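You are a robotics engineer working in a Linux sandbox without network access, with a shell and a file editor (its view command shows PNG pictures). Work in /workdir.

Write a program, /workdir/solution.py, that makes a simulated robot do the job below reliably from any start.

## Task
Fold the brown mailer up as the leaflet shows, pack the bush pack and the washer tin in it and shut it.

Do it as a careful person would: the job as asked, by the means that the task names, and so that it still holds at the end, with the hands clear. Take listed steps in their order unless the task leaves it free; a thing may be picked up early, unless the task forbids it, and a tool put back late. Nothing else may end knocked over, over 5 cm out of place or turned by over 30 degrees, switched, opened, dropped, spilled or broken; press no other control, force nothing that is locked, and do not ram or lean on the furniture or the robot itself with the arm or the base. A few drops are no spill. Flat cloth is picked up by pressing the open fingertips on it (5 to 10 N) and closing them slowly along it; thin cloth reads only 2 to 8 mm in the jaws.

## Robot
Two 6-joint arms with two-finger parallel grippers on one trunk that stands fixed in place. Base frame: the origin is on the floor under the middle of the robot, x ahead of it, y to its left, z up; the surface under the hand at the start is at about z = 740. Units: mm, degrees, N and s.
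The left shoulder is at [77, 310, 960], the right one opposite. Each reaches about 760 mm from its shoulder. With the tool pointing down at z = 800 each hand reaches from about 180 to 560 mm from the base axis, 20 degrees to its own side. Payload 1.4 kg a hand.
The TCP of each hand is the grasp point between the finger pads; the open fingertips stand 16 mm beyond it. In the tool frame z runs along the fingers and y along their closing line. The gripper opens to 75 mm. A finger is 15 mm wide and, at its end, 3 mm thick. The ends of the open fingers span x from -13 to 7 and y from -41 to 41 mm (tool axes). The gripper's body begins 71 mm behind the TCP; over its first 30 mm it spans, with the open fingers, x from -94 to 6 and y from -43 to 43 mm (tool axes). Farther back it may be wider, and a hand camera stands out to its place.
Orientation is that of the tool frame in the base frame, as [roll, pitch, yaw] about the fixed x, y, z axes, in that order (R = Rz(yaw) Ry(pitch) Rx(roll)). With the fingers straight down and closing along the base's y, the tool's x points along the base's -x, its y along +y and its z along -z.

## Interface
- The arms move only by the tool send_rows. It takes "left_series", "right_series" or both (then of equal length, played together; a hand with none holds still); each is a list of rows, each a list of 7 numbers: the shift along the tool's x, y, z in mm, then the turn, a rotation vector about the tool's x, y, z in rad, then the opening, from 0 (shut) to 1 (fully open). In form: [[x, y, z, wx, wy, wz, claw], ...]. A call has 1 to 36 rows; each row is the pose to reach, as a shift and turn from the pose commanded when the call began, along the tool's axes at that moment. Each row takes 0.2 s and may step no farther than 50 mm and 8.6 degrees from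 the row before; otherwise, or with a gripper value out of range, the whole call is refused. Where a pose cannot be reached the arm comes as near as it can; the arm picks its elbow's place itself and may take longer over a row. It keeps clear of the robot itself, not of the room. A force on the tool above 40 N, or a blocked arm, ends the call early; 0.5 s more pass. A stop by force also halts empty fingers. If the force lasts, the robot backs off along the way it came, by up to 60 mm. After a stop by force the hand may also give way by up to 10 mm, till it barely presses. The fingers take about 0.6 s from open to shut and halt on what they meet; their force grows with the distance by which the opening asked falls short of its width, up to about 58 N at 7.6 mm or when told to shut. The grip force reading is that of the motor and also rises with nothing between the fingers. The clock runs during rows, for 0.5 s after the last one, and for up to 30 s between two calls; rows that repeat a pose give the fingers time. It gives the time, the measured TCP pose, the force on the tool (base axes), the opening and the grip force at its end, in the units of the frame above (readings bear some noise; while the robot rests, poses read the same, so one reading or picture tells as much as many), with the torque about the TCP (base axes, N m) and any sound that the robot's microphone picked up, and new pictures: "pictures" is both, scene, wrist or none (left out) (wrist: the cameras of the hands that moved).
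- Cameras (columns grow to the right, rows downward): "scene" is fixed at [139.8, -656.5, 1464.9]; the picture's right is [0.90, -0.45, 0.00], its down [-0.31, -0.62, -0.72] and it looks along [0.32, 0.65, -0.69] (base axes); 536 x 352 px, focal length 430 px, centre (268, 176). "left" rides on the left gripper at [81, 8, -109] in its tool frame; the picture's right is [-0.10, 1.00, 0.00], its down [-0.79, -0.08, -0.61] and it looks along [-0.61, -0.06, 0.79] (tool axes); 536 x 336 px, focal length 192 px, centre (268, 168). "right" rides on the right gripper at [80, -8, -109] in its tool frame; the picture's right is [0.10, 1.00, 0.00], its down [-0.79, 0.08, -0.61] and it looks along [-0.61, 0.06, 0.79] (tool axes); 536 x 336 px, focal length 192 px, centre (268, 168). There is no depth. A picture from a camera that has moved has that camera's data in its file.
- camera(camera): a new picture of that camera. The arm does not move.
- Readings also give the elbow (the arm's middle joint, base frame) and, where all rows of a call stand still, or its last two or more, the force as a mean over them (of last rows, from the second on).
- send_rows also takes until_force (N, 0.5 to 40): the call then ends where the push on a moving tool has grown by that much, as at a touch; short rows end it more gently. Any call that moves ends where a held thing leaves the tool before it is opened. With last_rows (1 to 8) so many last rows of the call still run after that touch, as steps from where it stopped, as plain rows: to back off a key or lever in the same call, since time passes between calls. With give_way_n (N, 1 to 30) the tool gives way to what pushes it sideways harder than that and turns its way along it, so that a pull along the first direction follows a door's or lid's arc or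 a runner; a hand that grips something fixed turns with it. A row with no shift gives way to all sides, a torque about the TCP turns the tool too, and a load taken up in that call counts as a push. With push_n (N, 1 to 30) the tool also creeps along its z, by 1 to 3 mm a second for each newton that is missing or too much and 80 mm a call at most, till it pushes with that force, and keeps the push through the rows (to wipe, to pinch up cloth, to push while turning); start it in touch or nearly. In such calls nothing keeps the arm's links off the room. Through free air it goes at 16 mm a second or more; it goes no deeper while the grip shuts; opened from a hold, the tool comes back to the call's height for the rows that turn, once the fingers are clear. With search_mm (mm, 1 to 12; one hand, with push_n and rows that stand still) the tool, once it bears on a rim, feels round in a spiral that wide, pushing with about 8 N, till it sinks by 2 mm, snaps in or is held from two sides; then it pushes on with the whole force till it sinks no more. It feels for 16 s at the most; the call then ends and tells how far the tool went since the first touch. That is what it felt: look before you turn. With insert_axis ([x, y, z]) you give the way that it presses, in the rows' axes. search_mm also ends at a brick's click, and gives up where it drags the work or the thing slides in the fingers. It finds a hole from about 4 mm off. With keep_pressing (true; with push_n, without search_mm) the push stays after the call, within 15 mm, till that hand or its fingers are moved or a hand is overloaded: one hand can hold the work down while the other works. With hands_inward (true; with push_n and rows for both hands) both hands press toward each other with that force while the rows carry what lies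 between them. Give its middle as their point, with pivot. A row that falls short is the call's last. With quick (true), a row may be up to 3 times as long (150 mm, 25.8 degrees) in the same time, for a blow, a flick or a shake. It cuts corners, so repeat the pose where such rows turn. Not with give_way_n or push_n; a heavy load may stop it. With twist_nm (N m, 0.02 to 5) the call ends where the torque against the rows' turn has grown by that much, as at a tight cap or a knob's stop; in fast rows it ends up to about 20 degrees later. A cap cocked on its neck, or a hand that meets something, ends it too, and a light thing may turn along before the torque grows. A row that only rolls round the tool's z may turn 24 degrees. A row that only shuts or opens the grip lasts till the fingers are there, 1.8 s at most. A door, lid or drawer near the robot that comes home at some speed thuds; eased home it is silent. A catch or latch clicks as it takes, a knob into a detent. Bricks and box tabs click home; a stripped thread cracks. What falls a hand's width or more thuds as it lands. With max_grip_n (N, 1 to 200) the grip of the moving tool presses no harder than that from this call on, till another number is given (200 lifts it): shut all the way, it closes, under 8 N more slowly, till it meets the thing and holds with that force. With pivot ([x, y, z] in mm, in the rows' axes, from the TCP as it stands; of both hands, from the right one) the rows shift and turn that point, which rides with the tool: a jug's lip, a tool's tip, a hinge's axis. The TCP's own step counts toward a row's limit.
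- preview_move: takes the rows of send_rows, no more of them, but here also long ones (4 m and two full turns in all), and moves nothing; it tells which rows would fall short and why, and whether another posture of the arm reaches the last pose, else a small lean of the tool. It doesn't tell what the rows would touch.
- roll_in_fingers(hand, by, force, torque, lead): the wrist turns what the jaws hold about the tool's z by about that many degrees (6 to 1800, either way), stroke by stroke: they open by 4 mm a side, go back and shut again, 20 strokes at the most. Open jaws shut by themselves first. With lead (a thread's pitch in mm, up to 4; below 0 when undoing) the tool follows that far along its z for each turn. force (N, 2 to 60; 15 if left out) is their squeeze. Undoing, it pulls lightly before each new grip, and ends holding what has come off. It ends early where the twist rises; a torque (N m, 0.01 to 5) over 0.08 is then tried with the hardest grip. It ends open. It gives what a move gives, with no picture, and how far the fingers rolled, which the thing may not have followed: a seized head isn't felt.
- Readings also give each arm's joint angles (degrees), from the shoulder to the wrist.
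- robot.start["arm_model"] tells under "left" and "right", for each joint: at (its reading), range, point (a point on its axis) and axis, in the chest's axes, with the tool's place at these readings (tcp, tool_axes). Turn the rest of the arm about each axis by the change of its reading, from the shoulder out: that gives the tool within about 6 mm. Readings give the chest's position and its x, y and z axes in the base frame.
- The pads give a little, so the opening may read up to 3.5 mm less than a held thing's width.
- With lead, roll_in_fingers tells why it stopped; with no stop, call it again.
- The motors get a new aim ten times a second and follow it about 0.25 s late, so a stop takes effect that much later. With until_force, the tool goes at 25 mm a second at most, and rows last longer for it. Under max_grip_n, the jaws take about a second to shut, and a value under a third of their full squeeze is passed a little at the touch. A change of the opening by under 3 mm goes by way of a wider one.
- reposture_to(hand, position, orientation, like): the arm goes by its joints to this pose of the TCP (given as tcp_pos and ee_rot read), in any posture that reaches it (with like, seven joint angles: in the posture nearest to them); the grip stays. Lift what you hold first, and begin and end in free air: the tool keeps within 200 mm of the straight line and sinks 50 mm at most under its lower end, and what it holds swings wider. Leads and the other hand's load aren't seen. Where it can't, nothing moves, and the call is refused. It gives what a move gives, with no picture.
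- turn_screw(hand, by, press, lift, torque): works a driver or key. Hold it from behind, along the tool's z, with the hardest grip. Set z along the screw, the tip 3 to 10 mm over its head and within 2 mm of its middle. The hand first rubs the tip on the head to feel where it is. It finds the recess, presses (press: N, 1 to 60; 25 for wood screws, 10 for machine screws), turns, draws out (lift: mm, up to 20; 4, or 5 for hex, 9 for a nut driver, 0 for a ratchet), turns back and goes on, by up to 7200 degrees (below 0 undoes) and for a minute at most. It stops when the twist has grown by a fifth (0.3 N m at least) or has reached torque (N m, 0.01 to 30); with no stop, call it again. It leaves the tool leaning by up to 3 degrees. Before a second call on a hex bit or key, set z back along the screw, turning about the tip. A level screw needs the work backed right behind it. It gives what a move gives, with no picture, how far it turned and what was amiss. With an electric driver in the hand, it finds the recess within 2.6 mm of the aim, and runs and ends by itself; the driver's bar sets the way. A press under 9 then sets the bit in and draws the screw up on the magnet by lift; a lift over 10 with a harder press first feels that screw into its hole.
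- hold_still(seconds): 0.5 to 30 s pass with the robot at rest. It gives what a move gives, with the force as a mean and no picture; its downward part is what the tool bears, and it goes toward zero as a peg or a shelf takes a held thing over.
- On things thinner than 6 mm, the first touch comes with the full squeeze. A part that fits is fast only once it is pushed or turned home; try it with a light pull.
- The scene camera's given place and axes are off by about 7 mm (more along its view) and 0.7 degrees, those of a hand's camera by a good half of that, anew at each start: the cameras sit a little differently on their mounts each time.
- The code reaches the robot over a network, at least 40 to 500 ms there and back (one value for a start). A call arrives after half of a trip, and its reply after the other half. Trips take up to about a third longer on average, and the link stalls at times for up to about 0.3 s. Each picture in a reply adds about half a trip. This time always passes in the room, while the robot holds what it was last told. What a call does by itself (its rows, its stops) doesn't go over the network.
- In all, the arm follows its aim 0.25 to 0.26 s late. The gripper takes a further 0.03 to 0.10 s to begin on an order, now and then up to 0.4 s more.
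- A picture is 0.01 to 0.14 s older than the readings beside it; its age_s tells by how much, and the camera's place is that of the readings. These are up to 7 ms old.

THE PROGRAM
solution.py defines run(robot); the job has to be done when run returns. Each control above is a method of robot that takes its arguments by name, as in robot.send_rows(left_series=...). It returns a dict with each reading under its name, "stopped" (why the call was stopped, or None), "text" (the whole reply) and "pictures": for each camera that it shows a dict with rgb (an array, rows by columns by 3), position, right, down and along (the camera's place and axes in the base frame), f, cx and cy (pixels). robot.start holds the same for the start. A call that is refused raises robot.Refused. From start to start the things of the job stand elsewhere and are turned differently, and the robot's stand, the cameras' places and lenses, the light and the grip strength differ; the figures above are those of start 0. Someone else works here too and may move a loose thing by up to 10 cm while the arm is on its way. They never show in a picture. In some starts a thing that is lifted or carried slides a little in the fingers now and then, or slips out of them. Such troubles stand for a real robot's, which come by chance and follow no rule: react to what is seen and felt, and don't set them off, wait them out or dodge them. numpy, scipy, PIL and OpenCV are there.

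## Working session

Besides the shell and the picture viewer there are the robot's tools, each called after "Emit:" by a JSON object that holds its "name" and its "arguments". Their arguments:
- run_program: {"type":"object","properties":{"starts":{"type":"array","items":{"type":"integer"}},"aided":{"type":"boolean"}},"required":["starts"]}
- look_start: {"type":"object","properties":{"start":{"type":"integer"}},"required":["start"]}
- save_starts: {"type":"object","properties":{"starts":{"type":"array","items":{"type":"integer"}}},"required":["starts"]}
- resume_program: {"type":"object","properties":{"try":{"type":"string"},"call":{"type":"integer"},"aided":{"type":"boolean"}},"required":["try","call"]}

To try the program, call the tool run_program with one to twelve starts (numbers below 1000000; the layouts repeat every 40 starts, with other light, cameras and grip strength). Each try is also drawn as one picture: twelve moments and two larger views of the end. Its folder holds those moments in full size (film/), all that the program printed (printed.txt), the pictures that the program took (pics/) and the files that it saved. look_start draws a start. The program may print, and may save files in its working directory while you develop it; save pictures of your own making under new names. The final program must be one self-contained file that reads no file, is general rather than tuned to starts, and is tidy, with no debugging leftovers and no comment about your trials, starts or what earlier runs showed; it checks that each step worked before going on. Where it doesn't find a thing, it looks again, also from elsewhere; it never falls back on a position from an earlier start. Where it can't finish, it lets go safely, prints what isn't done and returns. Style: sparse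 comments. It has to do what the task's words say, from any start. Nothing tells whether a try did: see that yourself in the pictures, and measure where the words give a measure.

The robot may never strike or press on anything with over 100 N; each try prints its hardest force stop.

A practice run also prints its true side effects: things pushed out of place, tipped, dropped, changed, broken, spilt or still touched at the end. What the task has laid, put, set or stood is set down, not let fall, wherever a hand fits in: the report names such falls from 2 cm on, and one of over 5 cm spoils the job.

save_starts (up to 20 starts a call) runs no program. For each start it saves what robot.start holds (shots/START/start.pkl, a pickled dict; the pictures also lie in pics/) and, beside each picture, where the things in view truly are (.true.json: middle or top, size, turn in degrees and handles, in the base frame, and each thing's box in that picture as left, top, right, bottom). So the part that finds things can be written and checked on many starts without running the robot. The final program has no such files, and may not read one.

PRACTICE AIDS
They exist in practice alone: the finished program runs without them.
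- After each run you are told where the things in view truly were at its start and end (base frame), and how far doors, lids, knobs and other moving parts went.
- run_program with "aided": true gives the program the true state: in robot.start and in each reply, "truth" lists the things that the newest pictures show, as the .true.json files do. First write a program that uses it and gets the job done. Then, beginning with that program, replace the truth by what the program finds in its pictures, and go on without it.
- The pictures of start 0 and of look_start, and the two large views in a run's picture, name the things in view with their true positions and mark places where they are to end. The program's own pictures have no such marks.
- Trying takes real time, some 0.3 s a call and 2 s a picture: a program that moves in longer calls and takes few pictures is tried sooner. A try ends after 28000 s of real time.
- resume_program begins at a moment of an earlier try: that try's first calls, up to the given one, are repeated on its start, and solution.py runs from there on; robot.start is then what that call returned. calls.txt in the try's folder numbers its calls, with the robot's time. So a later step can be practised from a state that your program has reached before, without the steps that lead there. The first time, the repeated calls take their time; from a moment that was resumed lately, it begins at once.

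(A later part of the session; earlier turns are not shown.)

```bash
cd /workdir && cat src/kin.py src/card.py src/arms.py
```

```text
import re
from contextlib import suppress
from itertools import product

import cv2
import numpy as np
from scipy import ndimage
from scipy.spatial import KDTree
from scipy.spatial.transform import Rotation

X, Y, Z = np.eye(3)
DOWN = np.diag([-1.0, 1.0, -1.0])
HANDS = ('left', 'right')
SIDE = {'left': 1.0, 'right': -1.0}


def vec(*a):
    return np.array(a, float)


def unit(v):
    return np.asarray(v, float) / np.linalg.norm(v)


def expm(w):
    return cv2.Rodrigues(np.asarray(w, float))[0]


def logm(R):
    return Rotation.from_matrix(R).as_rotvec()


def rot(axis, deg):
    return expm(unit(axis) * np.radians(deg))


def frame(R=None, p=(0, 0, 0)):
    T = np.eye(4)
    if R is not None:
        T[:3, :3] = R
    T[:3, 3] = p
    return T


def inv(T):
    return frame(T[:3, :3].T, -T[:3, :3].T @ T[:3, 3])


def apply(T, p):
    return np.asarray(p, float) @ T[:3, :3].T + T[:3, 3]


def about(point, axis, deg):
    R = rot(axis, deg)
    return frame(R, np.asarray(point, float) - R @ point)


def wrap(deg):
    return (deg + 180.0) % 360.0 - 180.0


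def arc(r, deg, aside=0.0):
    """A point r along a panel raised by deg, and aside off its underside: (way out, height)."""
    s, c = np.sin(np.radians(deg)), np.cos(np.radians(deg))
    return r * c + aside * s, THICK / 2 + r * s - aside * c


def way_of(deg):
    return vec(np.cos(np.radians(deg)), np.sin(np.radians(deg)))


def sweep(a, b, step):
    return np.linspace(a, b, 2 + int(abs(b - a) / step))[1:]


JOINT_LO = vec(-148, -88, 2, -88, 2, -118)
JOINT_HI = vec(173, 118, 175, 88, 178, 118)
JOINT_ZERO = vec(0, 0, 90, 90, 90, 0)
JOINT_AT = vec((60, 0, 960), (80, 0, 960), (80, 0, 1224), (325, 0, 1284), (325, 0, 1210), (325, 0, 1210))
TCP_AT = vec(281, 0, 1043.7)


def chain(hand, q):
    """Tool frame, joint axes and joint points for the joint angles q."""
    s = SIDE[hand]
    T, axes, points = frame(p=(0, 300 * s, 0)), [], []
    for p, a, d in zip(JOINT_AT, (-s * Z, Y, Y, Y, s * X, s * Z), q - JOINT_ZERO):
        axes.append(T[:3, :3] @ a)
        points.append(apply(T, p))
        T = T @ about(p, a, d)
    return T @ frame(DOWN, TCP_AT), np.array(axes), np.array(points)


def joints_for(hand, T):
    """Joint angles for the tool frame T, and the least margin to a limit (degrees)."""
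    s = SIDE[hand]
    x, z = T[:3, 0], T[:3, 2]
    w = T[:3, 3] - 166.3 * z - 44 * x - vec(60, 300 * s, 960)
    yaw = np.arctan2(w[1], w[0])
    out, across = vec(np.cos(yaw), np.sin(yaw), 0), vec(-np.sin(yaw), np.cos(yaw), 0)
    pitch = np.arctan2(-z @ out, -z[2])
    side = np.arcsin(np.clip(z @ across, -1, 1))
    r, h = w @ out - 20 + 74 * np.sin(pitch), w[2] + 74 * np.cos(pitch)
    d, fore = np.hypot(r, h), np.hypot(245, 60)
    over = max(0.0, d - 264 - fore + 0.01)
    d -= over
    q2 = np.arctan2(r, h) - np.arccos(np.clip((264 ** 2 + d * d - fore ** 2) / (2 * 264 * d), -1, 1))
    q3 = np.arccos(np.clip((d * d - 264 ** 2 - fore ** 2) / (2 * 264 * fore), -1, 1)) + np.arctan2(60, 245)
    x0 = expm(across * pitch) @ -out
    roll = np.arctan2(np.cross(x0, x) @ z, x0 @ x)
    q = np.degrees([-s * yaw, q2, q3, pitch + np.pi - q2 - q3, np.pi / 2 + s * side, -s * roll])
    return q, min((q - JOINT_LO).min(), (JOINT_HI - q).min(), (q[2] - 24) / 2) - over


THICK = 2.8


def both_halves(*half):
    return list(half) + [(-x, y) for x, y in half[::-1] if x]


def die_cut():
    """Name: (parent, hinge point, way out from the hinge, outline), all in the flat blank."""
    ear = [(84.8, 57.2), (130, 57.2), (134, 61), (134, 101), (109.2, 115.1), (84.8, 116.6)]
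    panels = {
        'base': (None, (0, 0), Y, both_halves((88.2, -54), (88.2, 54))),
        'front wall': ('base', (0, -54), -Y, both_halves(
            (0, -107.6), (6, -109.3), (9.6, -113.4), (10.8, -118.5), (84.8, -118.5), (84.8, -54))),
        'back wall': ('base', (0, 54), Y, both_halves((84.8, 54), (84.8, 118.8), (76.7, 118.8))),
        'lid': ('back wall', (0, 118.8), Y, both_halves((76.7, 118.8), (76.7, 223.5))),
        'tuck flap': ('lid', (0, 223.5), Y, both_halves(
            (72, 223.5), (71.7, 267), (68, 275), (63, 279.5), (56, 281.8))),
    }
    for side, s in (('right ', 1), ('left ', -1)):
        for name, parent, outline in (
                ('front ear', 'front wall', [(x, -y) for x, y in ear[::-1]]),
                ('back ear', 'back wall', ear),
                ('outer wall', 'base', [(88.2, -55.4), (153.2, -55.4), (153.2, 55.4), (88.2, 55.4)]),
                ('wall top', side + 'outer wall', [(153.2, -52), (160.1, -52), (160.1, 52), (153.2, 52)]),
                ('inner wall', side + 'wall top', [
                    (160.1, -51.4), (222.6, -48.3), (222.6, -39), (225.8, -37), (225.8, -19), (222.6, -17),
                    (222.6, 17), (225.8, 19), (225.8, 37), (222.6, 39), (222.6, 48.3), (160.1, 51.4)]),
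                ('lid wing', 'lid', [(76.7, 122), (82, 122.5), (96.5, 127.8), (111.5, 139.2), (125.2, 155.5),
                                     (132.3, 166.3), (132.3, 197.2), (76.7, 216.6)])):
            panels[side + name] = (parent, (s * outline[0][0], 0), s * X, [(s * x, y) for x, y in outline][::s])
    return panels


PANELS = die_cut()


def panel_frames(pose, angles):
    frames = {}
    for name, (parent, hinge, way, _) in PANELS.items():
        frames[name] = pose if parent is None else frames[parent] @ about(
            (*hinge, THICK / 2), (way[1], -way[0], 0), angles.get(name, 0))
    return frames


STIFFNESS = vec(250, 250, 200, 14, 14, 12)
OPEN = 75.0
FACING = np.array([[0.0, -1, 0], [-1, 0, 0], [0, 0, -1]])
# A hand's trim: per joint an offset, a gain and a bow; the shoulder's tilt and shift; the camera's shift and bloom.
TRIM_SPREAD = np.r_[2, 2, 2, 2, 2, 4, [0.7] * 6, [0.2] * 6, 0.3, 0.5, 3, 3, 1.5, 1, 1, 1, 0.3]
USUAL_TRIM = np.r_[[0] * 6, -0.25, -0.2, -0.7, -0.25, -0.8, -0.15, [0] * 6, 0, -0.4, 3.5, 0, -0.5, 1.6, 0, -0.2, -0.15]
REST = dict(x=300, y=-40, z=220, out=15, front=0, spin=0, tilt=0, gap=OPEN, off=0, fx=0, fy=0, press=0, bear=1)


class Setback(Exception):
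    """A step did not come off; it may be tried again."""


def attitude(out, front, spin, tilt=0):
    return rot(X, tilt) @ rot(Y, out) @ rot(X, front) @ rot(Z, spin) @ FACING


def joint_errors(trim, q):
    swing = np.radians(q - (15, 20, 100, 50, 80, 0))
    return trim[:6] + trim[6:12] * swing + trim[12:18] * swing ** 2


def apart(A, B):
    return np.linalg.norm((A - B)[:3, 3]), np.degrees(np.linalg.norm(logm(A[:3, :3].T @ B[:3, :3])))


def between(A, B, share):
    D = inv(A) @ B
    return A @ frame(expm(logm(D[:3, :3]) * share), D[:3, 3] * share)


def within_limits(starts, goals):
    rows = []
    for goal in goals:
        n = 1 + int(max(np.max(np.divide(apart(A, B), (48, 8.3))) for A, (B, _) in zip(starts, goal)))
        rows += [[(between(A, B, k / n), waypoint) for A, (B, waypoint) in zip(starts, goal)] for k in range(1, n + 1)]
        starts = [B for B, _ in goal]
    return rows


class Hand:
    """Waypoints are written for the right hand and mirrored for the left one.

    x, y, z: the fingertips in the anchor frame (x outward, y toward the lid); off: that point's offset along
    the closing line; out, front, spin: lean and roll; fx, fy, press: the force that the soft joints are to give.
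    """

    def __init__(self, name, anchor):
        self.name, self.s = name, -SIDE[name]
        self.anchor, self.at = anchor, dict(REST)
        self.trim, self.mount, self.table_tint = USUAL_TRIM, None, 0.0
        self.sent, self.reached, self.rows = None, (self.anchor, self.at), []

    def tool(self, p):
        R = attitude(p['out'], p['front'], p['spin'], p['tilt'])
        T = frame(R, vec(p['x'], p['y'], p['z']) - R @ (0, p['off'], 16))
        return self.anchor @ np.diag([self.s, 1, 1, 1]) @ T @ np.diag([1, self.s, 1, 1])

    def shoulder_error(self, trim):
        R, shoulder = expm(np.radians([*trim[18:20], 0])), vec(60, -300 * self.s, 960)
        return frame(R, shoulder - R @ shoulder + trim[20:23])

    def true_tool(self, q, trim):
        return self.shoulder_error(trim) @ chain(self.name, q + joint_errors(trim, q))[0]

    def order(self, p):
        T = inv(self.shoulder_error(self.trim)) @ self.tool(p)
        q = joints_for(self.name, T)[0]
        _, axes, points = chain(self.name, q)
        force = self.anchor[:3, :3] @ (self.s * p['fx'], p['fy'], -p['press'])
        torque = np.cross(axes, apply(T, (0, self.s * p['off'] * p['bear'], 16)) - points) @ force / 1000
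        q = q - joint_errors(self.trim, q) + np.degrees(torque / STIFFNESS)
        return chain(self.name, np.clip(q, JOINT_LO + 0.5, JOINT_HI - 0.5))[0]

    def reaches(self, **changes):
        return joints_for(self.name, self.order(dict(self.at, **changes)))[1] > 3

    def to(self, step=35, turn=7.5, **changes):
        a, b = self.at, dict(self.at, **changes)
        shift, angle = apart(self.tool(a), self.tool(b))
        n = 1 + int(max(shift / step, angle / turn, abs(a['press'] - b['press']) / 9))
        for k in range(1, n + 1):
            p = {key: a[key] + (b[key] - a[key]) * k / n for key in b}
            self.rows.append((self.order(p), (self.anchor, p)))
        self.at = b
        return self

    def carry(self, anchor):
        start, (shift, angle) = self.anchor, apart(self.anchor, anchor)
        for k in sweep(0, 1, 1 / max(shift / 30, angle / 7, 1)):
            self.anchor = between(start, anchor, k)
            self.to()
        return self

    def back_off(self, distance):
        way = attitude(*(self.at[key] for key in ('out', 'front', 'spin', 'tilt')))[:, 2]
        for _ in range(0, distance, 15):
            step = {key: self.at[key] - 15 * along for key, along in zip('xyz', way)}
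            if self.reaches(**step):
                self.to(**step)
        return self

    def dwell(self, rows):
        for _ in range(rows):
            self.to()
        return self


class Arms:
    def __init__(self, robot, anchor):
        self.robot, self.reply = robot, robot.start
        self.left, self.right = self.hands = [Hand(name, anchor) for name in HANDS]
        self.heard = ''

    def other(self, hand):
        return self.left if hand is self.right else self.right

    def reading(self, hand):
        R = Rotation.from_euler('xyz', self.reply[hand.name + '_ee_rot'], degrees=True).as_matrix()
        return frame(R, self.reply[hand.name + '_tcp_pos'])

    def joints(self, hand):
        return joints_for(hand.name, self.reading(hand))[0]

    def opening(self, hand):
        return self.reply[hand.name + '_opening']

    def tip(self, hand):
        """Where the waypoint's point has got to, in the waypoint's terms."""
        T = inv(hand.anchor) @ hand.true_tool(self.joints(hand), hand.trim)
        return apply(T, (0, hand.s * hand.at['off'], 16)) * (hand.s, 1, 1)

    def jump(self, hand, **changes):
        T = hand.order(dict(hand.at, **changes))
        try:
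            self.reply = self.robot.reposture_to(
                hand=hand.name, position=T[:3, 3].tolist(),
                orientation=Rotation.from_matrix(T[:3, :3]).as_euler('xyz', degrees=True).tolist(),
                like=np.insert(joints_for(hand.name, T)[0], 2, 0).tolist())
        except self.robot.Refused as why:
            hand.anchor, hand.at = hand.reached
            raise Setback(why)
        hand.at = dict(hand.at, **changes)
        hand.sent, hand.reached = T, (hand.anchor, hand.at)

    def play(self, carrying=False, **options):
        """Sends the queued waypoints of both hands together."""
        busy = [hand for hand in self.hands if hand.rows]
        if not busy:
            return
        length = max(len(hand.rows) for hand in busy)
        goals = [[hand.rows[min(i, len(hand.rows) - 1)] for hand in busy] for i in range(length)]
        for hand in busy:
            hand.rows = []
        for _ in range(20):
            goals = within_limits([hand.sent for hand in busy], goals)
            part, series = goals[:36], {}
            for k, hand in enumerate(busy):
                steps = [(inv(hand.sent) @ T, p['gap']) for T, (_, p) in (row[k] for row in part)]
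                series[hand.name + '_series'] = [
                    np.r_[D[:3, 3], logm(D[:3, :3]), np.clip(gap / OPEN, 0, 1)].tolist() for D, gap in steps]
            self.reply = self.robot.send_rows(**series, **options)
            self.heard += self.reply['text']
            stop = self.reply['stopped']
            row = re.search(r'row (\d+)', stop or '')
            done = int(row.group(1)) - 1 if row else len(part)
            for hand, (T, waypoint) in zip(busy, part[max(0, done - 1)]):
                hand.sent, hand.reached = self.reading(hand) if stop else T, waypoint
            # A fold that gives way between the jaws reads like a lost grip.
            if stop and (carrying or 'left the tool' not in stop):
                raise Setback(stop)
            goals = goals[done:]
            if not goals:
                return
        raise Setback('the move was stopped again and again')

    def wait(self, seconds):
        self.reply = self.robot.hold_still(seconds=seconds)

    def picture(self, hand):
        return self.robot.camera(camera=hand.name)['pictures'][hand.name]
```

```bash
cd /workdir && cat src/watch.py src/move.py src/dev.py src/aided.py
```

```text
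WORK_X = 372.0
MIDDLE = vec(0, 45, 0)
SURVEY = ((260, -70, 260, 0, 4, 0), (400, -40, 250, -10, 15, -15), (370, 70, 270, 0, 42, 0), (200, 30, 270, 5, 30, 0),
          (200, 0, 200, 25, 10, 40), (170, 0, 220, 10, 0, 100), (190, -60, 200, 25, 0, -40))
CLOSE_UPS = ((200, -12, 70, 50, 25, 0), (90, -12, 90, 60, 25, 0), (100, 40, 125, 62, 20, -30), (70, 70, 140, 50, 10, 0),
             (84, -12, 70, 0, 25, 0), (30, -20, 130, 0, 15, 20), (95, 60, 70, 0, 5, 90), (60, -60, 70, 0, 0, 90),
             (-30, -70, 70, 25, 16, 90), (0, 0, 150, 24, 20, 90), (40, -54, 70, 42, 0, 90), (110, -40, 70, 50, 0, 90),
             (90, 40, 70, 40, 22, 128), (190, 0, 90, 30, 0, 90))


def waypoint(values):
    return dict(zip(('x', 'y', 'z', 'out', 'front', 'spin'), values))


def upright(x, y, turn=-90.0):
    return frame(rot(Z, turn), (x, y, TABLE))


class Unfinished(Exception):
    """The job cannot go on."""


class Watcher:
    """Keeps track of the mailer and the items with the hands' cameras."""

    def __init__(self, robot):
        self.bench = upright(WORK_X, 0)
        self.arms = Arms(robot, self.bench)
        self.left, self.right = self.hands = self.arms.hands
        self.pairs = (self.hands[::-1], self.hands)
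        self.state, self.table, self.places, self.seen = None, None, {}, (None,)

    @property
    def pose(self):
        return upright(*self.state[:3])

    def angle(self, fold):
        return self.state[6 + FOLDS.index(fold)]

    def expect(self, fold, deg):
        self.state[6 + FOLDS.index(fold)] = deg

    def play(self, **options):
        self.arms.play(**options)

    def linger(self, seconds):
        self.play()
        self.arms.wait(seconds)

    def park(self, hand):
        self.play()
        hand.anchor = self.bench
        self.arms.jump(hand, **REST)

    def rest(self, *hands):
        for hand in hands:
            hand.to(**REST)
        for hand in hands:
            self.park(hand)

    def views(self, *hands):
        self.play()
        if self.seen[0] is not self.arms.reply or self.seen[1] != hands:
            self.arms.wait(0.5)
            self.seen = self.arms.reply, hands, [View(self.arms, hand) for hand in hands]
        return list(self.seen[2])

    def calibrate(self, views, reaches):
        self.state, trims, share = fit_mailer(views, self.state, np.r_[30, 30, 10, [0] * 19], TRIM_SPREAD, reaches)
        if share < 0.7:
            raise Setback('the blank is not clearly seen')
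        for hand in self.hands:
            hand.trim = trims[hand]

    def tour(self):
        views = []
        for values in SURVEY:
            for hand in self.hands:
                hand.to(**waypoint(values))
            views += self.views(*self.hands)
        self.rest(*self.hands)
        return views

    def survey(self):
        for hand in sorted(self.hands, key=lambda hand: -abs(self.arms.reading(hand)[1, 3])):
            self.arms.jump(hand)
        views = self.tour()
        for k in range(2):
            fit_mount(views[k::2])
            learn_table_tint(views[k::2])
        self.state = find_blank(views)
        self.calibrate(views, (25, 20, 14, 8, 4, 3, 3))
        self.places = {name: find_item(views, name) for name in ITEMS}
        self.table = Table(views, self.pose, self.places.values())
        self.choose_bench()

    def choose_bench(self):
        self.bench = upright(min(WORK_X, self.table.far - 200), 0)

    def study(self):
        """Learns each arm's errors in the postures that the folding takes."""
        views = self.views(*self.hands)
        for hand in self.hands:
            for values in CLOSE_UPS:
                views += self.views(hand.to(**waypoint(values)))
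            self.rest(hand)
        self.calibrate(views, (14, 8, 4, 3, 3))

    def look(self, *hands, changed=()):
        """Updates the mailer's state; the changed folds may stand at any angle."""
        views = self.views(*hands) if hands else self.tour()
        state, share = track(views, self.state, [6 + FOLDS.index(fold) for fold in changed])
        if share < 0.4:
            raise Setback('the mailer is not clearly seen')
        self.state = state

    def inspect(self, *folds):
        try:
            self.look(*self.hands, changed=folds)
        except Setback:
            self.look(changed=folds)
        return vec(*map(self.angle, folds))


TRUNK_X = 150
STOW_LEAN = 27


class Mover(Watcher):
    """Brings the blank and the items where the folding needs them."""

    def __init__(self, robot):
        super().__init__(robot)
        self.holder, self.loads, self.packed = None, {}, {}

    def achieve(self, what, done, step, tries=3):
        for attempt in range(tries + 1):
            try:
                if done():
                    return
                if attempt < tries:
                    step(attempt)
            except Setback as why:
                print(f'While trying to {what}: {why}')
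                self.withdraw()
        raise Unfinished(what)

    def withdraw(self):
        """Puts back what a hand carries, lets go and takes both hands away."""
        for hand in self.hands:
            hand.rows, (hand.anchor, hand.at) = [], hand.reached
        for hand in sorted(self.hands, key=lambda hand: hand is self.holder):
            if hand in self.loads and self.arms.opening(hand) > 40:
                with suppress(Setback):
                    self.put_down(hand.to(z=100).to(x=hand.at['x'] + 60), self.loads[hand])
            self.loads.pop(hand, None)
            if hand.at != REST:
                with suppress(Setback):
                    hand.to(press=0, fx=0, fy=0, gap=min(OPEN, self.arms.opening(hand) + 12)).dwell(2).back_off(45)
                    hand.to(z=hand.at['z'] + 50)
                    self.play(max_grip_n=200)
                with suppress(Setback):
                    self.rest(hand)

    def approach(self, hand, **place):
        """Goes to a place by the mailer; the first hand to come makes sure that it is still there."""
        hand.anchor, other = self.pose, self.arms.other(hand)
        hand.to(**dict(REST, out=0) | place)
        if other.at == REST:
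            self.holder = hand
            self.look(hand, other)
            if max(apart(hand.anchor, self.pose)) > 20:
                raise Setback('the mailer has moved')
            hand.anchor = self.pose

    def hold(self, hand, **place):
        self.approach(hand, z=110, **place)
        self.bear_down(hand, 22)

    def release(self, hand):
        hand.to(press=0, fx=0, fy=0).to(z=hand.at['z'] + 10).to(x=hand.at['x'] + 60, z=110)
        self.rest(hand)

    def locate(self, name, *hands):
        place = find_item(self.views(*hands), name)
        self.places[name] = place
        return place

    def search(self, name):
        if self.places[name] is None and self.locate(name, *self.hands) is None:
            self.places[name] = find_item(self.tour(), name)
        if self.places[name] is None:
            raise Setback(f'the {name} is not in sight')

    def grasp(self, hand, name):
        """The best anchor and leans for taking the item; a pack taken askew lines up as the jaws shut."""
        self.search(name)
        (x, y, turn), card = self.places[name], rim_of(self.state)[::4]

        def merit(way):
            turn, skew, front, out = way
            anchor = upright(x, y, turn + skew)
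            T = anchor @ inv(hand.anchor) @ hand.tool(dict(REST, x=0, y=0, z=7, out=out, front=front))
            leeway = min(self.leeway(hand, frame(p=Z * z) @ T, card) for z in (0, 90))
            astray = np.linalg.norm(self.table.bare - apply(T, CAMERA_SOLID).mean(0)[:2], axis=1).min()
            return (30 * leeway - abs(front - STOW_LEAN) - 3 * abs(out) - skew ** 2 / 12 - astray / 3
                    - abs(wrap(turn + skew + 90)) / 4)

        turns, skews = ((turn - 90, turn + 90), range(-24, 25, 12)) if name == 'bush pack' else (range(-180, 1, 15), [0])
        turn, skew, front, out = max(product(turns, skews, (STOW_LEAN, 12, -5, 42, 55), range(-14, 15, 7)), key=merit)
        return upright(x, y, turn + skew), dict(front=front, out=out)

    def take(self, hand, name):
        for _ in range(4):
            hand.anchor, leans = self.grasp(hand, name)
            self.arms.jump(hand, x=0, y=0, z=110, **leans)
            for z in (90, 45):
                before, place = self.places[name], self.locate(name, hand.to(z=z))
                if place is None:
                    raise Setback(f'the {name} is not where it was')
                moved = upright(*place) @ inv(upright(*before))
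                if max(apart(hand.anchor, moved @ hand.anchor)) > 18:
                    hand.to(z=110)
                    self.play()
                    break
                hand.anchor = moved @ hand.anchor
            else:
                hand.to().to(step=12, z=6.5 + 0.35 * abs(leans['out'])).to(gap=0).dwell(4)
                self.play(max_grip_n=30)
                self.places[name] = None
                if 44 < self.arms.opening(hand) < 56:
                    self.loads[hand] = hand.anchor
                    return
                break
        raise Setback(f'the {name} is not in the jaws')

    def put_down(self, hand, anchor):
        hand.carry(anchor).to(x=0, y=0).to(step=8, z=7)
        self.play(carrying=True)
        hand.to(gap=68).dwell(2).to(z=100)
        self.play(max_grip_n=200)
        del self.loads[hand]

    def set_aside(self, hand, name, spot):
        self.take(hand, name)
        self.put_down(hand.to(z=38), upright(*spot))
        self.locate(name, hand)
        self.park(hand)

    def spot(self, hand, taken):
        spots = self.table.bare[KDTree(taken).query(self.table.bare)[0] > 62]
        return spots[np.linalg.norm(spots - (WORK_X + 130, -290 * hand.s), axis=1).argmin()]

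    def clear(self, swept):
        """Takes the items out of the area that the given points cover."""
        area = KDTree(swept)
        for name, hand in zip(ITEMS, (self.right, self.left)):
            self.achieve(f'move the {name} out of the way',
                         lambda: self.places[name] is not None and area.query(self.places[name][:2])[0] > 48,
                         lambda _: self.set_aside(hand, name, self.spot(hand, swept)), 5)

    def push_blank(self, goal_x):
        """Slides a fingertip along the table against the blank's edge."""
        path = plan_push(self.state, goal_x, self.table, [complex(*p[:2]) for p in self.places.values() if p is not None])
        path = apply(inv(self.bench), np.c_[path, np.full(len(path), TABLE)])
        ways, card = vec(*map(unit, np.gradient(path, axis=0))), rim_of(self.state)[::4]

        def stroke(hand, out, front, spin):
            z = abs(attitude(out, front, spin)[2, :2]) @ (8, 3) + 2
            return [dict(REST, x=x * hand.s, y=y, z=z, out=out, front=front, spin=spin, gap=0) for x, y, _ in path]

        def merit(manner):
            tools = [manner[0].tool(p) for p in stroke(*manner)]
            leeway = min(self.leeway(manner[0], T, card) for T in (frame(p=60 * Z) @ tools[0], *tools[::4], tools[-1]))
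            digging = max(-0.1, (ways @ tools[0][:3, 2]).max())
            return 2 * min(leeway, 4) - 10 * digging - np.hypot(*manner[1:3]) / 30

        hand, *manner = max(product(self.hands, (-15, 0, 15), (-10, 5, 20, 35), (0, 50, 100)), key=merit)
        first, *others = stroke(hand, *manner)
        before = self.pose
        self.arms.jump(hand, **dict(first, z=75))
        self.look(hand.to(z=55), self.arms.other(hand))
        if max(apart(before, self.pose)) < 15:
            hand.to(z=first['z'] + 10).to(**first)
            self.play()
            hand.dwell(4).to(step=1.5, x=first['x'] + 18 * ways[0, 0] * hand.s, y=first['y'] + 18 * ways[0, 1])
            for p in others:
                hand.to(step=9, **p)
            down = (-hand.sent[2, :3]).tolist()
            self.play(push_n=3, insert_axis=down)
            x, y, _ = 2 * path[-1] * (hand.s, 1, 1) - self.arms.tip(hand)
            hand.to(step=6, x=x, y=y)
            self.play(push_n=3, insert_axis=down)
            hand.to(**others[-1])
        self.park(hand.to(step=8, z=20).to(z=80))

    def push_back_wall(self, hand):
        self.approach(hand, x=0, y=15, z=70, front=-4)
        hand.to(z=11).to(step=10, y=46).carry(upright(self.bench[0, 3], self.state[1]))
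        self.rest(hand.dwell(2).to(y=15).to(y=-10, z=90))

    def lies_at(self, goal, shift, turn):
        self.inspect()
        return np.less(apart(self.pose, goal), (shift, turn)).all()

    def lay_out(self, shift=12, turn=4):
        """Brings the blank in front of the robot, clear of the leaflet."""
        raised = self.angle('back wall') > 30
        goal = self.bench if raised else upright(min(self.bench[0, 3], self.table.far - 296), 0)
        middle = apply(goal, MIDDLE)
        poses = [frame(p=k * (middle - apply(self.pose, MIDDLE))) @ self.pose for k in np.linspace(0, 1, 20)]
        poses += [about(middle, Z, deg) @ goal for deg in sweep(wrap(self.state[2] + 90), 0, 6)] + [self.bench]
        elbow_room = [disc(r) + self.bench[:2, 3] + (-10, y) for r in (0, 40, 80) for y in (-220, 220)]
        self.clear(np.vstack([footprint(pose) for pose in poses] + elbow_room))

        def push(_):
            if raised and goal[0, 3] - self.state[0] > 30:
                return self.push_back_wall(self.right)
            self.push_blank(goal[0, 3])

        self.achieve('bring the blank in front of the robot', lambda: self.lies_at(goal, shift, turn), push, 20)

    def leeway(self, hand, T, card):
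        """The least room that a tool frame leaves at the joints' limits and to what stands around."""
        solids = gripper_solids(OPEN)[2:] + [CAMERA_SOLID]
        x, y, z = apply(T, np.vstack(solids)).T
        rooms = [x[z < 930] - TRUNK_X, (self.table.far + (z - TABLE) / 2 - x)[abs(y) < 270],
                 self.table.left + (z - TABLE) - y, z - TABLE - 8]
        rooms += [np.linalg.norm(beyond(apply(inv(T), card), s.min(0), s.max(0)), axis=1) - 10 for s in solids]
        return min(joints_for(hand.name, T)[1], np.concatenate(rooms).min() / 4, 6)

    def bear_down(self, hand, press):
        hand.to(z=12).to(step=5, z=THICK).to(press=9).dwell(1)
        self.play()
        hand.to(z=self.arms.tip(hand)[2], press=press)
        self.play()

# ---------------- development harness ----------------
from scipy.optimize import least_squares
import pickle, base64, traceback
np.set_printoptions(precision=1, suppress=True, linewidth=200)
LOCAL={'outer wall':((121,0),(88.2,0)),'wall top':((156.8,0),(153.3,0)),'inner wall':((192.1,0),(160.1,0)),'front ear':((108.8,-85.1),(84.8,-87.3)),
 'back ear':((108.8,85.1),(84.8,87.3)),'lid wing':((100.8,171.6),(76.7,170))}
LOCAL={**{sd+k:[(s*x,y) for x,y in v] for sd,s in (('right ',1),('left ',-1)) for k,v in LOCAL.items()},
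 'front wall':((0,-86.2),(0,-54)),'back wall':((0,86.6),(0,54)),'lid':((0,171.4),(0,118.8)),'tuck flap':((0,252.6),(0,223.5))}
def short(n): return {'front wall':'F','back wall':'B','lid':'Lid','tuck flap':'Tk'}.get(n) or n[0]+{'outer wall':'O','wall top':'T','inner wall':'I','front ear':'fe','back ear':'be','lid wing':'W'}[n.split(' ',1)[1]]
def truth_state(truth,angles):
    T={t['name'][13:]:t for t in truth if t['name'].startswith('brown mailer')}
    angles=dict(angles,**{n:t['now'] for n,t in T.items() if 'now' in t})
    if '' not in T: return None,angles
    m=T['']; F=panel_frames(np.eye(4),angles); A=[(0,0,1.4)]; B=[m['centre']]
    for n,t in T.items():
        k=n
        while k in PANELS and k in T: k=PANELS[k][0]
        if k=='base': A+=[apply(F[n],(*p,1.4)) for p in LOCAL[n]]; B+=[t['centre'],t['pivot']]
    A,B=np.array(A),np.array(B)
    P=lambda x:frame(expm(np.radians([x[4],x[5],0]))@rot(Z,x[3]),x[:3])
    flat=m['tilt']==0
    o=least_squares(lambda x:np.r_[(apply(P(x),A)-B).ravel(),x[3]-m['yaw'],x[4:]*(3 if flat else .1),np.hypot(*x[4:])-m['tilt'],(x[2]-740)*flat*3],np.r_[m['centre'],m['yaw'],.01,.01])
    return P(o.x),angles
def brief(pose,angles):
    return ('(%.1f %.1f %.1f y%.1f t%.0f) '%(*(pose[:3,3]-(0,0,740)),np.degrees(np.arctan2(pose[1,0],pose[0,0])),np.degrees(np.arccos(min(1,pose[2,2])))) if pose is not None else '')+' '.join('%s%.0f'%(short(n),angles[n]) for n in PANELS if abs(angles.get(n,0))>=1.5)
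OUT=open('out.txt','w')
def note(*a): OUT.write(' '.join(str(x) for x in a)+'\n'); OUT.flush()
class Rec:
    def __init__(s,robot,n=0):
        s.r=robot; s.start=robot.start; s.Refused=robot.Refused; s.n=n-1; s.log=[]; s.truth=[]; s.snaps={}; s.keep(robot.start,'start',{})
    def keep(s,r,name,k):
        s.n+=1
        if name!='camera': s.truth=[]
        s.truth=s.truth+list(r.get('truth') or [])*bool(r.get('pictures'))
        s.log.append(dict(r,n=s.n,call=name,args=k,pictures={c:{a:b for a,b in p.items() if a!='rgb'} for c,p in (r.get('pictures') or {}).items()}))
        x=[l for l in r['text'].split('\n') if l and not l.startswith(('left_','right_','chest','time','taken','stops so far')) and 'joints allow' not in l]
        if x: note('  !',s.n,' | '.join(x)[:130])
        return r
    def __getattr__(s,name):
        f=getattr(s.r,name)
        return lambda **k:s.keep(f(**k),name,k)
    def save(s): pickle.dump(s.log,open('log.pkl','wb')); pickle.dump(s.snaps,open('snaps.pkl','wb'))

def ints(a): return str(np.round(a).astype(int).tolist()).replace(' ','')
class Dev(Job):
    peeking=False; known={}; told={}
    def truth(s):
        r=s.arms.robot; pose,s.known=truth_state(r.truth,s.known)
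        an={n:a for n,a in s.known.items() if abs(a-s.told.get(n,0))>2}; s.told.update(an)
        return pose,{n:a if abs(a)>1.5 else 1.5 for n,a in an.items()}
    def report(s,tag):
        pose,an=s.truth()
        d=ints(np.r_[(inv(pose)@s.pose)[:2,3],wrap(s.state[2]-np.degrees(np.arctan2(pose[1,0],pose[0,0])))]) if pose is not None else ints(s.state[:3])
        note(s.arms.robot.n,tag,brief(pose,an),'| err',d,*['%s=%.0f'%(short(n),s.angle(n)) for n in FOLDS if abs(s.angle(n)-s.known.get(n,0))>4])
    def look(s,*hands,**k):
        before=s.state.copy()
        try: super().look(*hands,**k)
        finally: s.report('look %.2f'%SHARE[-1]); s.arms.robot.log[-1]['look']=dict(before=before,after=s.state.copy(),k=k,hands=[h.name for h in hands],cal={h.name:(h.trim,h.mount,h.table_tint) for h in s.hands},known=dict(s.known))
    def calibrate(s,*a): super().calibrate(*a); s.report('calib %.2f'%SHARE[-1])
    def locate(s,name,*hands):
        p=super().locate(name,*hands); t=[t for t in s.arms.robot.truth if t['name']==name]
        note(s.arms.robot.n,name,p is not None and ints(p),t and ints([*t[0]['centre'],t[0]['yaw'],t[0]['tilt']])); return p
    def views(s,*hands):
        s.arms.play(); return super().views(*hands)
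    def achieve(s,what,*a):
        if 'bring' not in what and 'push the' not in what and 'move the' not in what: note('--',what)
        return super().achieve(what,*a)
    def play(s,**k):
        busy=[h for h in s.hands if h.rows]
        if not(s.peeking and busy) or all(h.at==REST for h in busy): return super().play(**k)
        super().play(pictures='both',**k); pose,an=s.truth()
        note(' ',s.arms.robot.n,brief(pose,an),*['| %s e%s F%s op%.0f'%(h.name[0],ints(s.arms.tip(h)-[h.at[k] for k in 'xyz']),ints(h.anchor[:3,:3].T@s.arms.reply[h.name+'_wrist_force']*(h.s,1,1)),s.arms.opening(h)) for h in busy])
    def snap(s): return dict(me={k:(__import__('types').SimpleNamespace(**vars(v)) if k=='table' else v) for k,v in vars(s).items() if k not in ('arms','left','right','hands','pairs','seen','holder','loads')},hands=[dict(vars(h)) for h in s.hands])
    def load(s,d):
        vars(s).update(d['me'])
        for h,v in zip(s.hands,d['hands']): vars(h).update(v); h.at=REST|h.at; h.reached=h.anchor,h.at
SHARE=[0]
def spy(f):
    def g(*a,**k): r=f(*a,**k); SHARE.append(r[-1]); return r
    return g
fit_mailer=spy(fit_mailer); track=spy(track)
def print(*a): note('PRINT',*a)
def run(robot):
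    snap=pickle.loads(base64.b64decode(SNAP)) if SNAP else None
    r=Rec(robot,snap['n'] if snap else 0); j=Dev(r)
    try:
        if snap: j.load(snap)
        for step in STEPS:
            j.peeking=step[0]=='+'; note('==',step,'@',r.n,'t',round(j.arms.reply['time_s'])); eval('j.'+step.lstrip('+'),dict(globals(),j=j,L=j.left,R=j.right))
            j.play(); j.arms.wait(.5); r.snaps[r.n]=pickle.dumps(dict(j.snap(),n=r.n))
        note('== end @',r.n,'t',round(j.arms.reply['time_s']))
    except (Setback,Unfinished) as e: note('FAILED',repr(e))
    except Exception: note(traceback.format_exc())
    finally: r.save()
```

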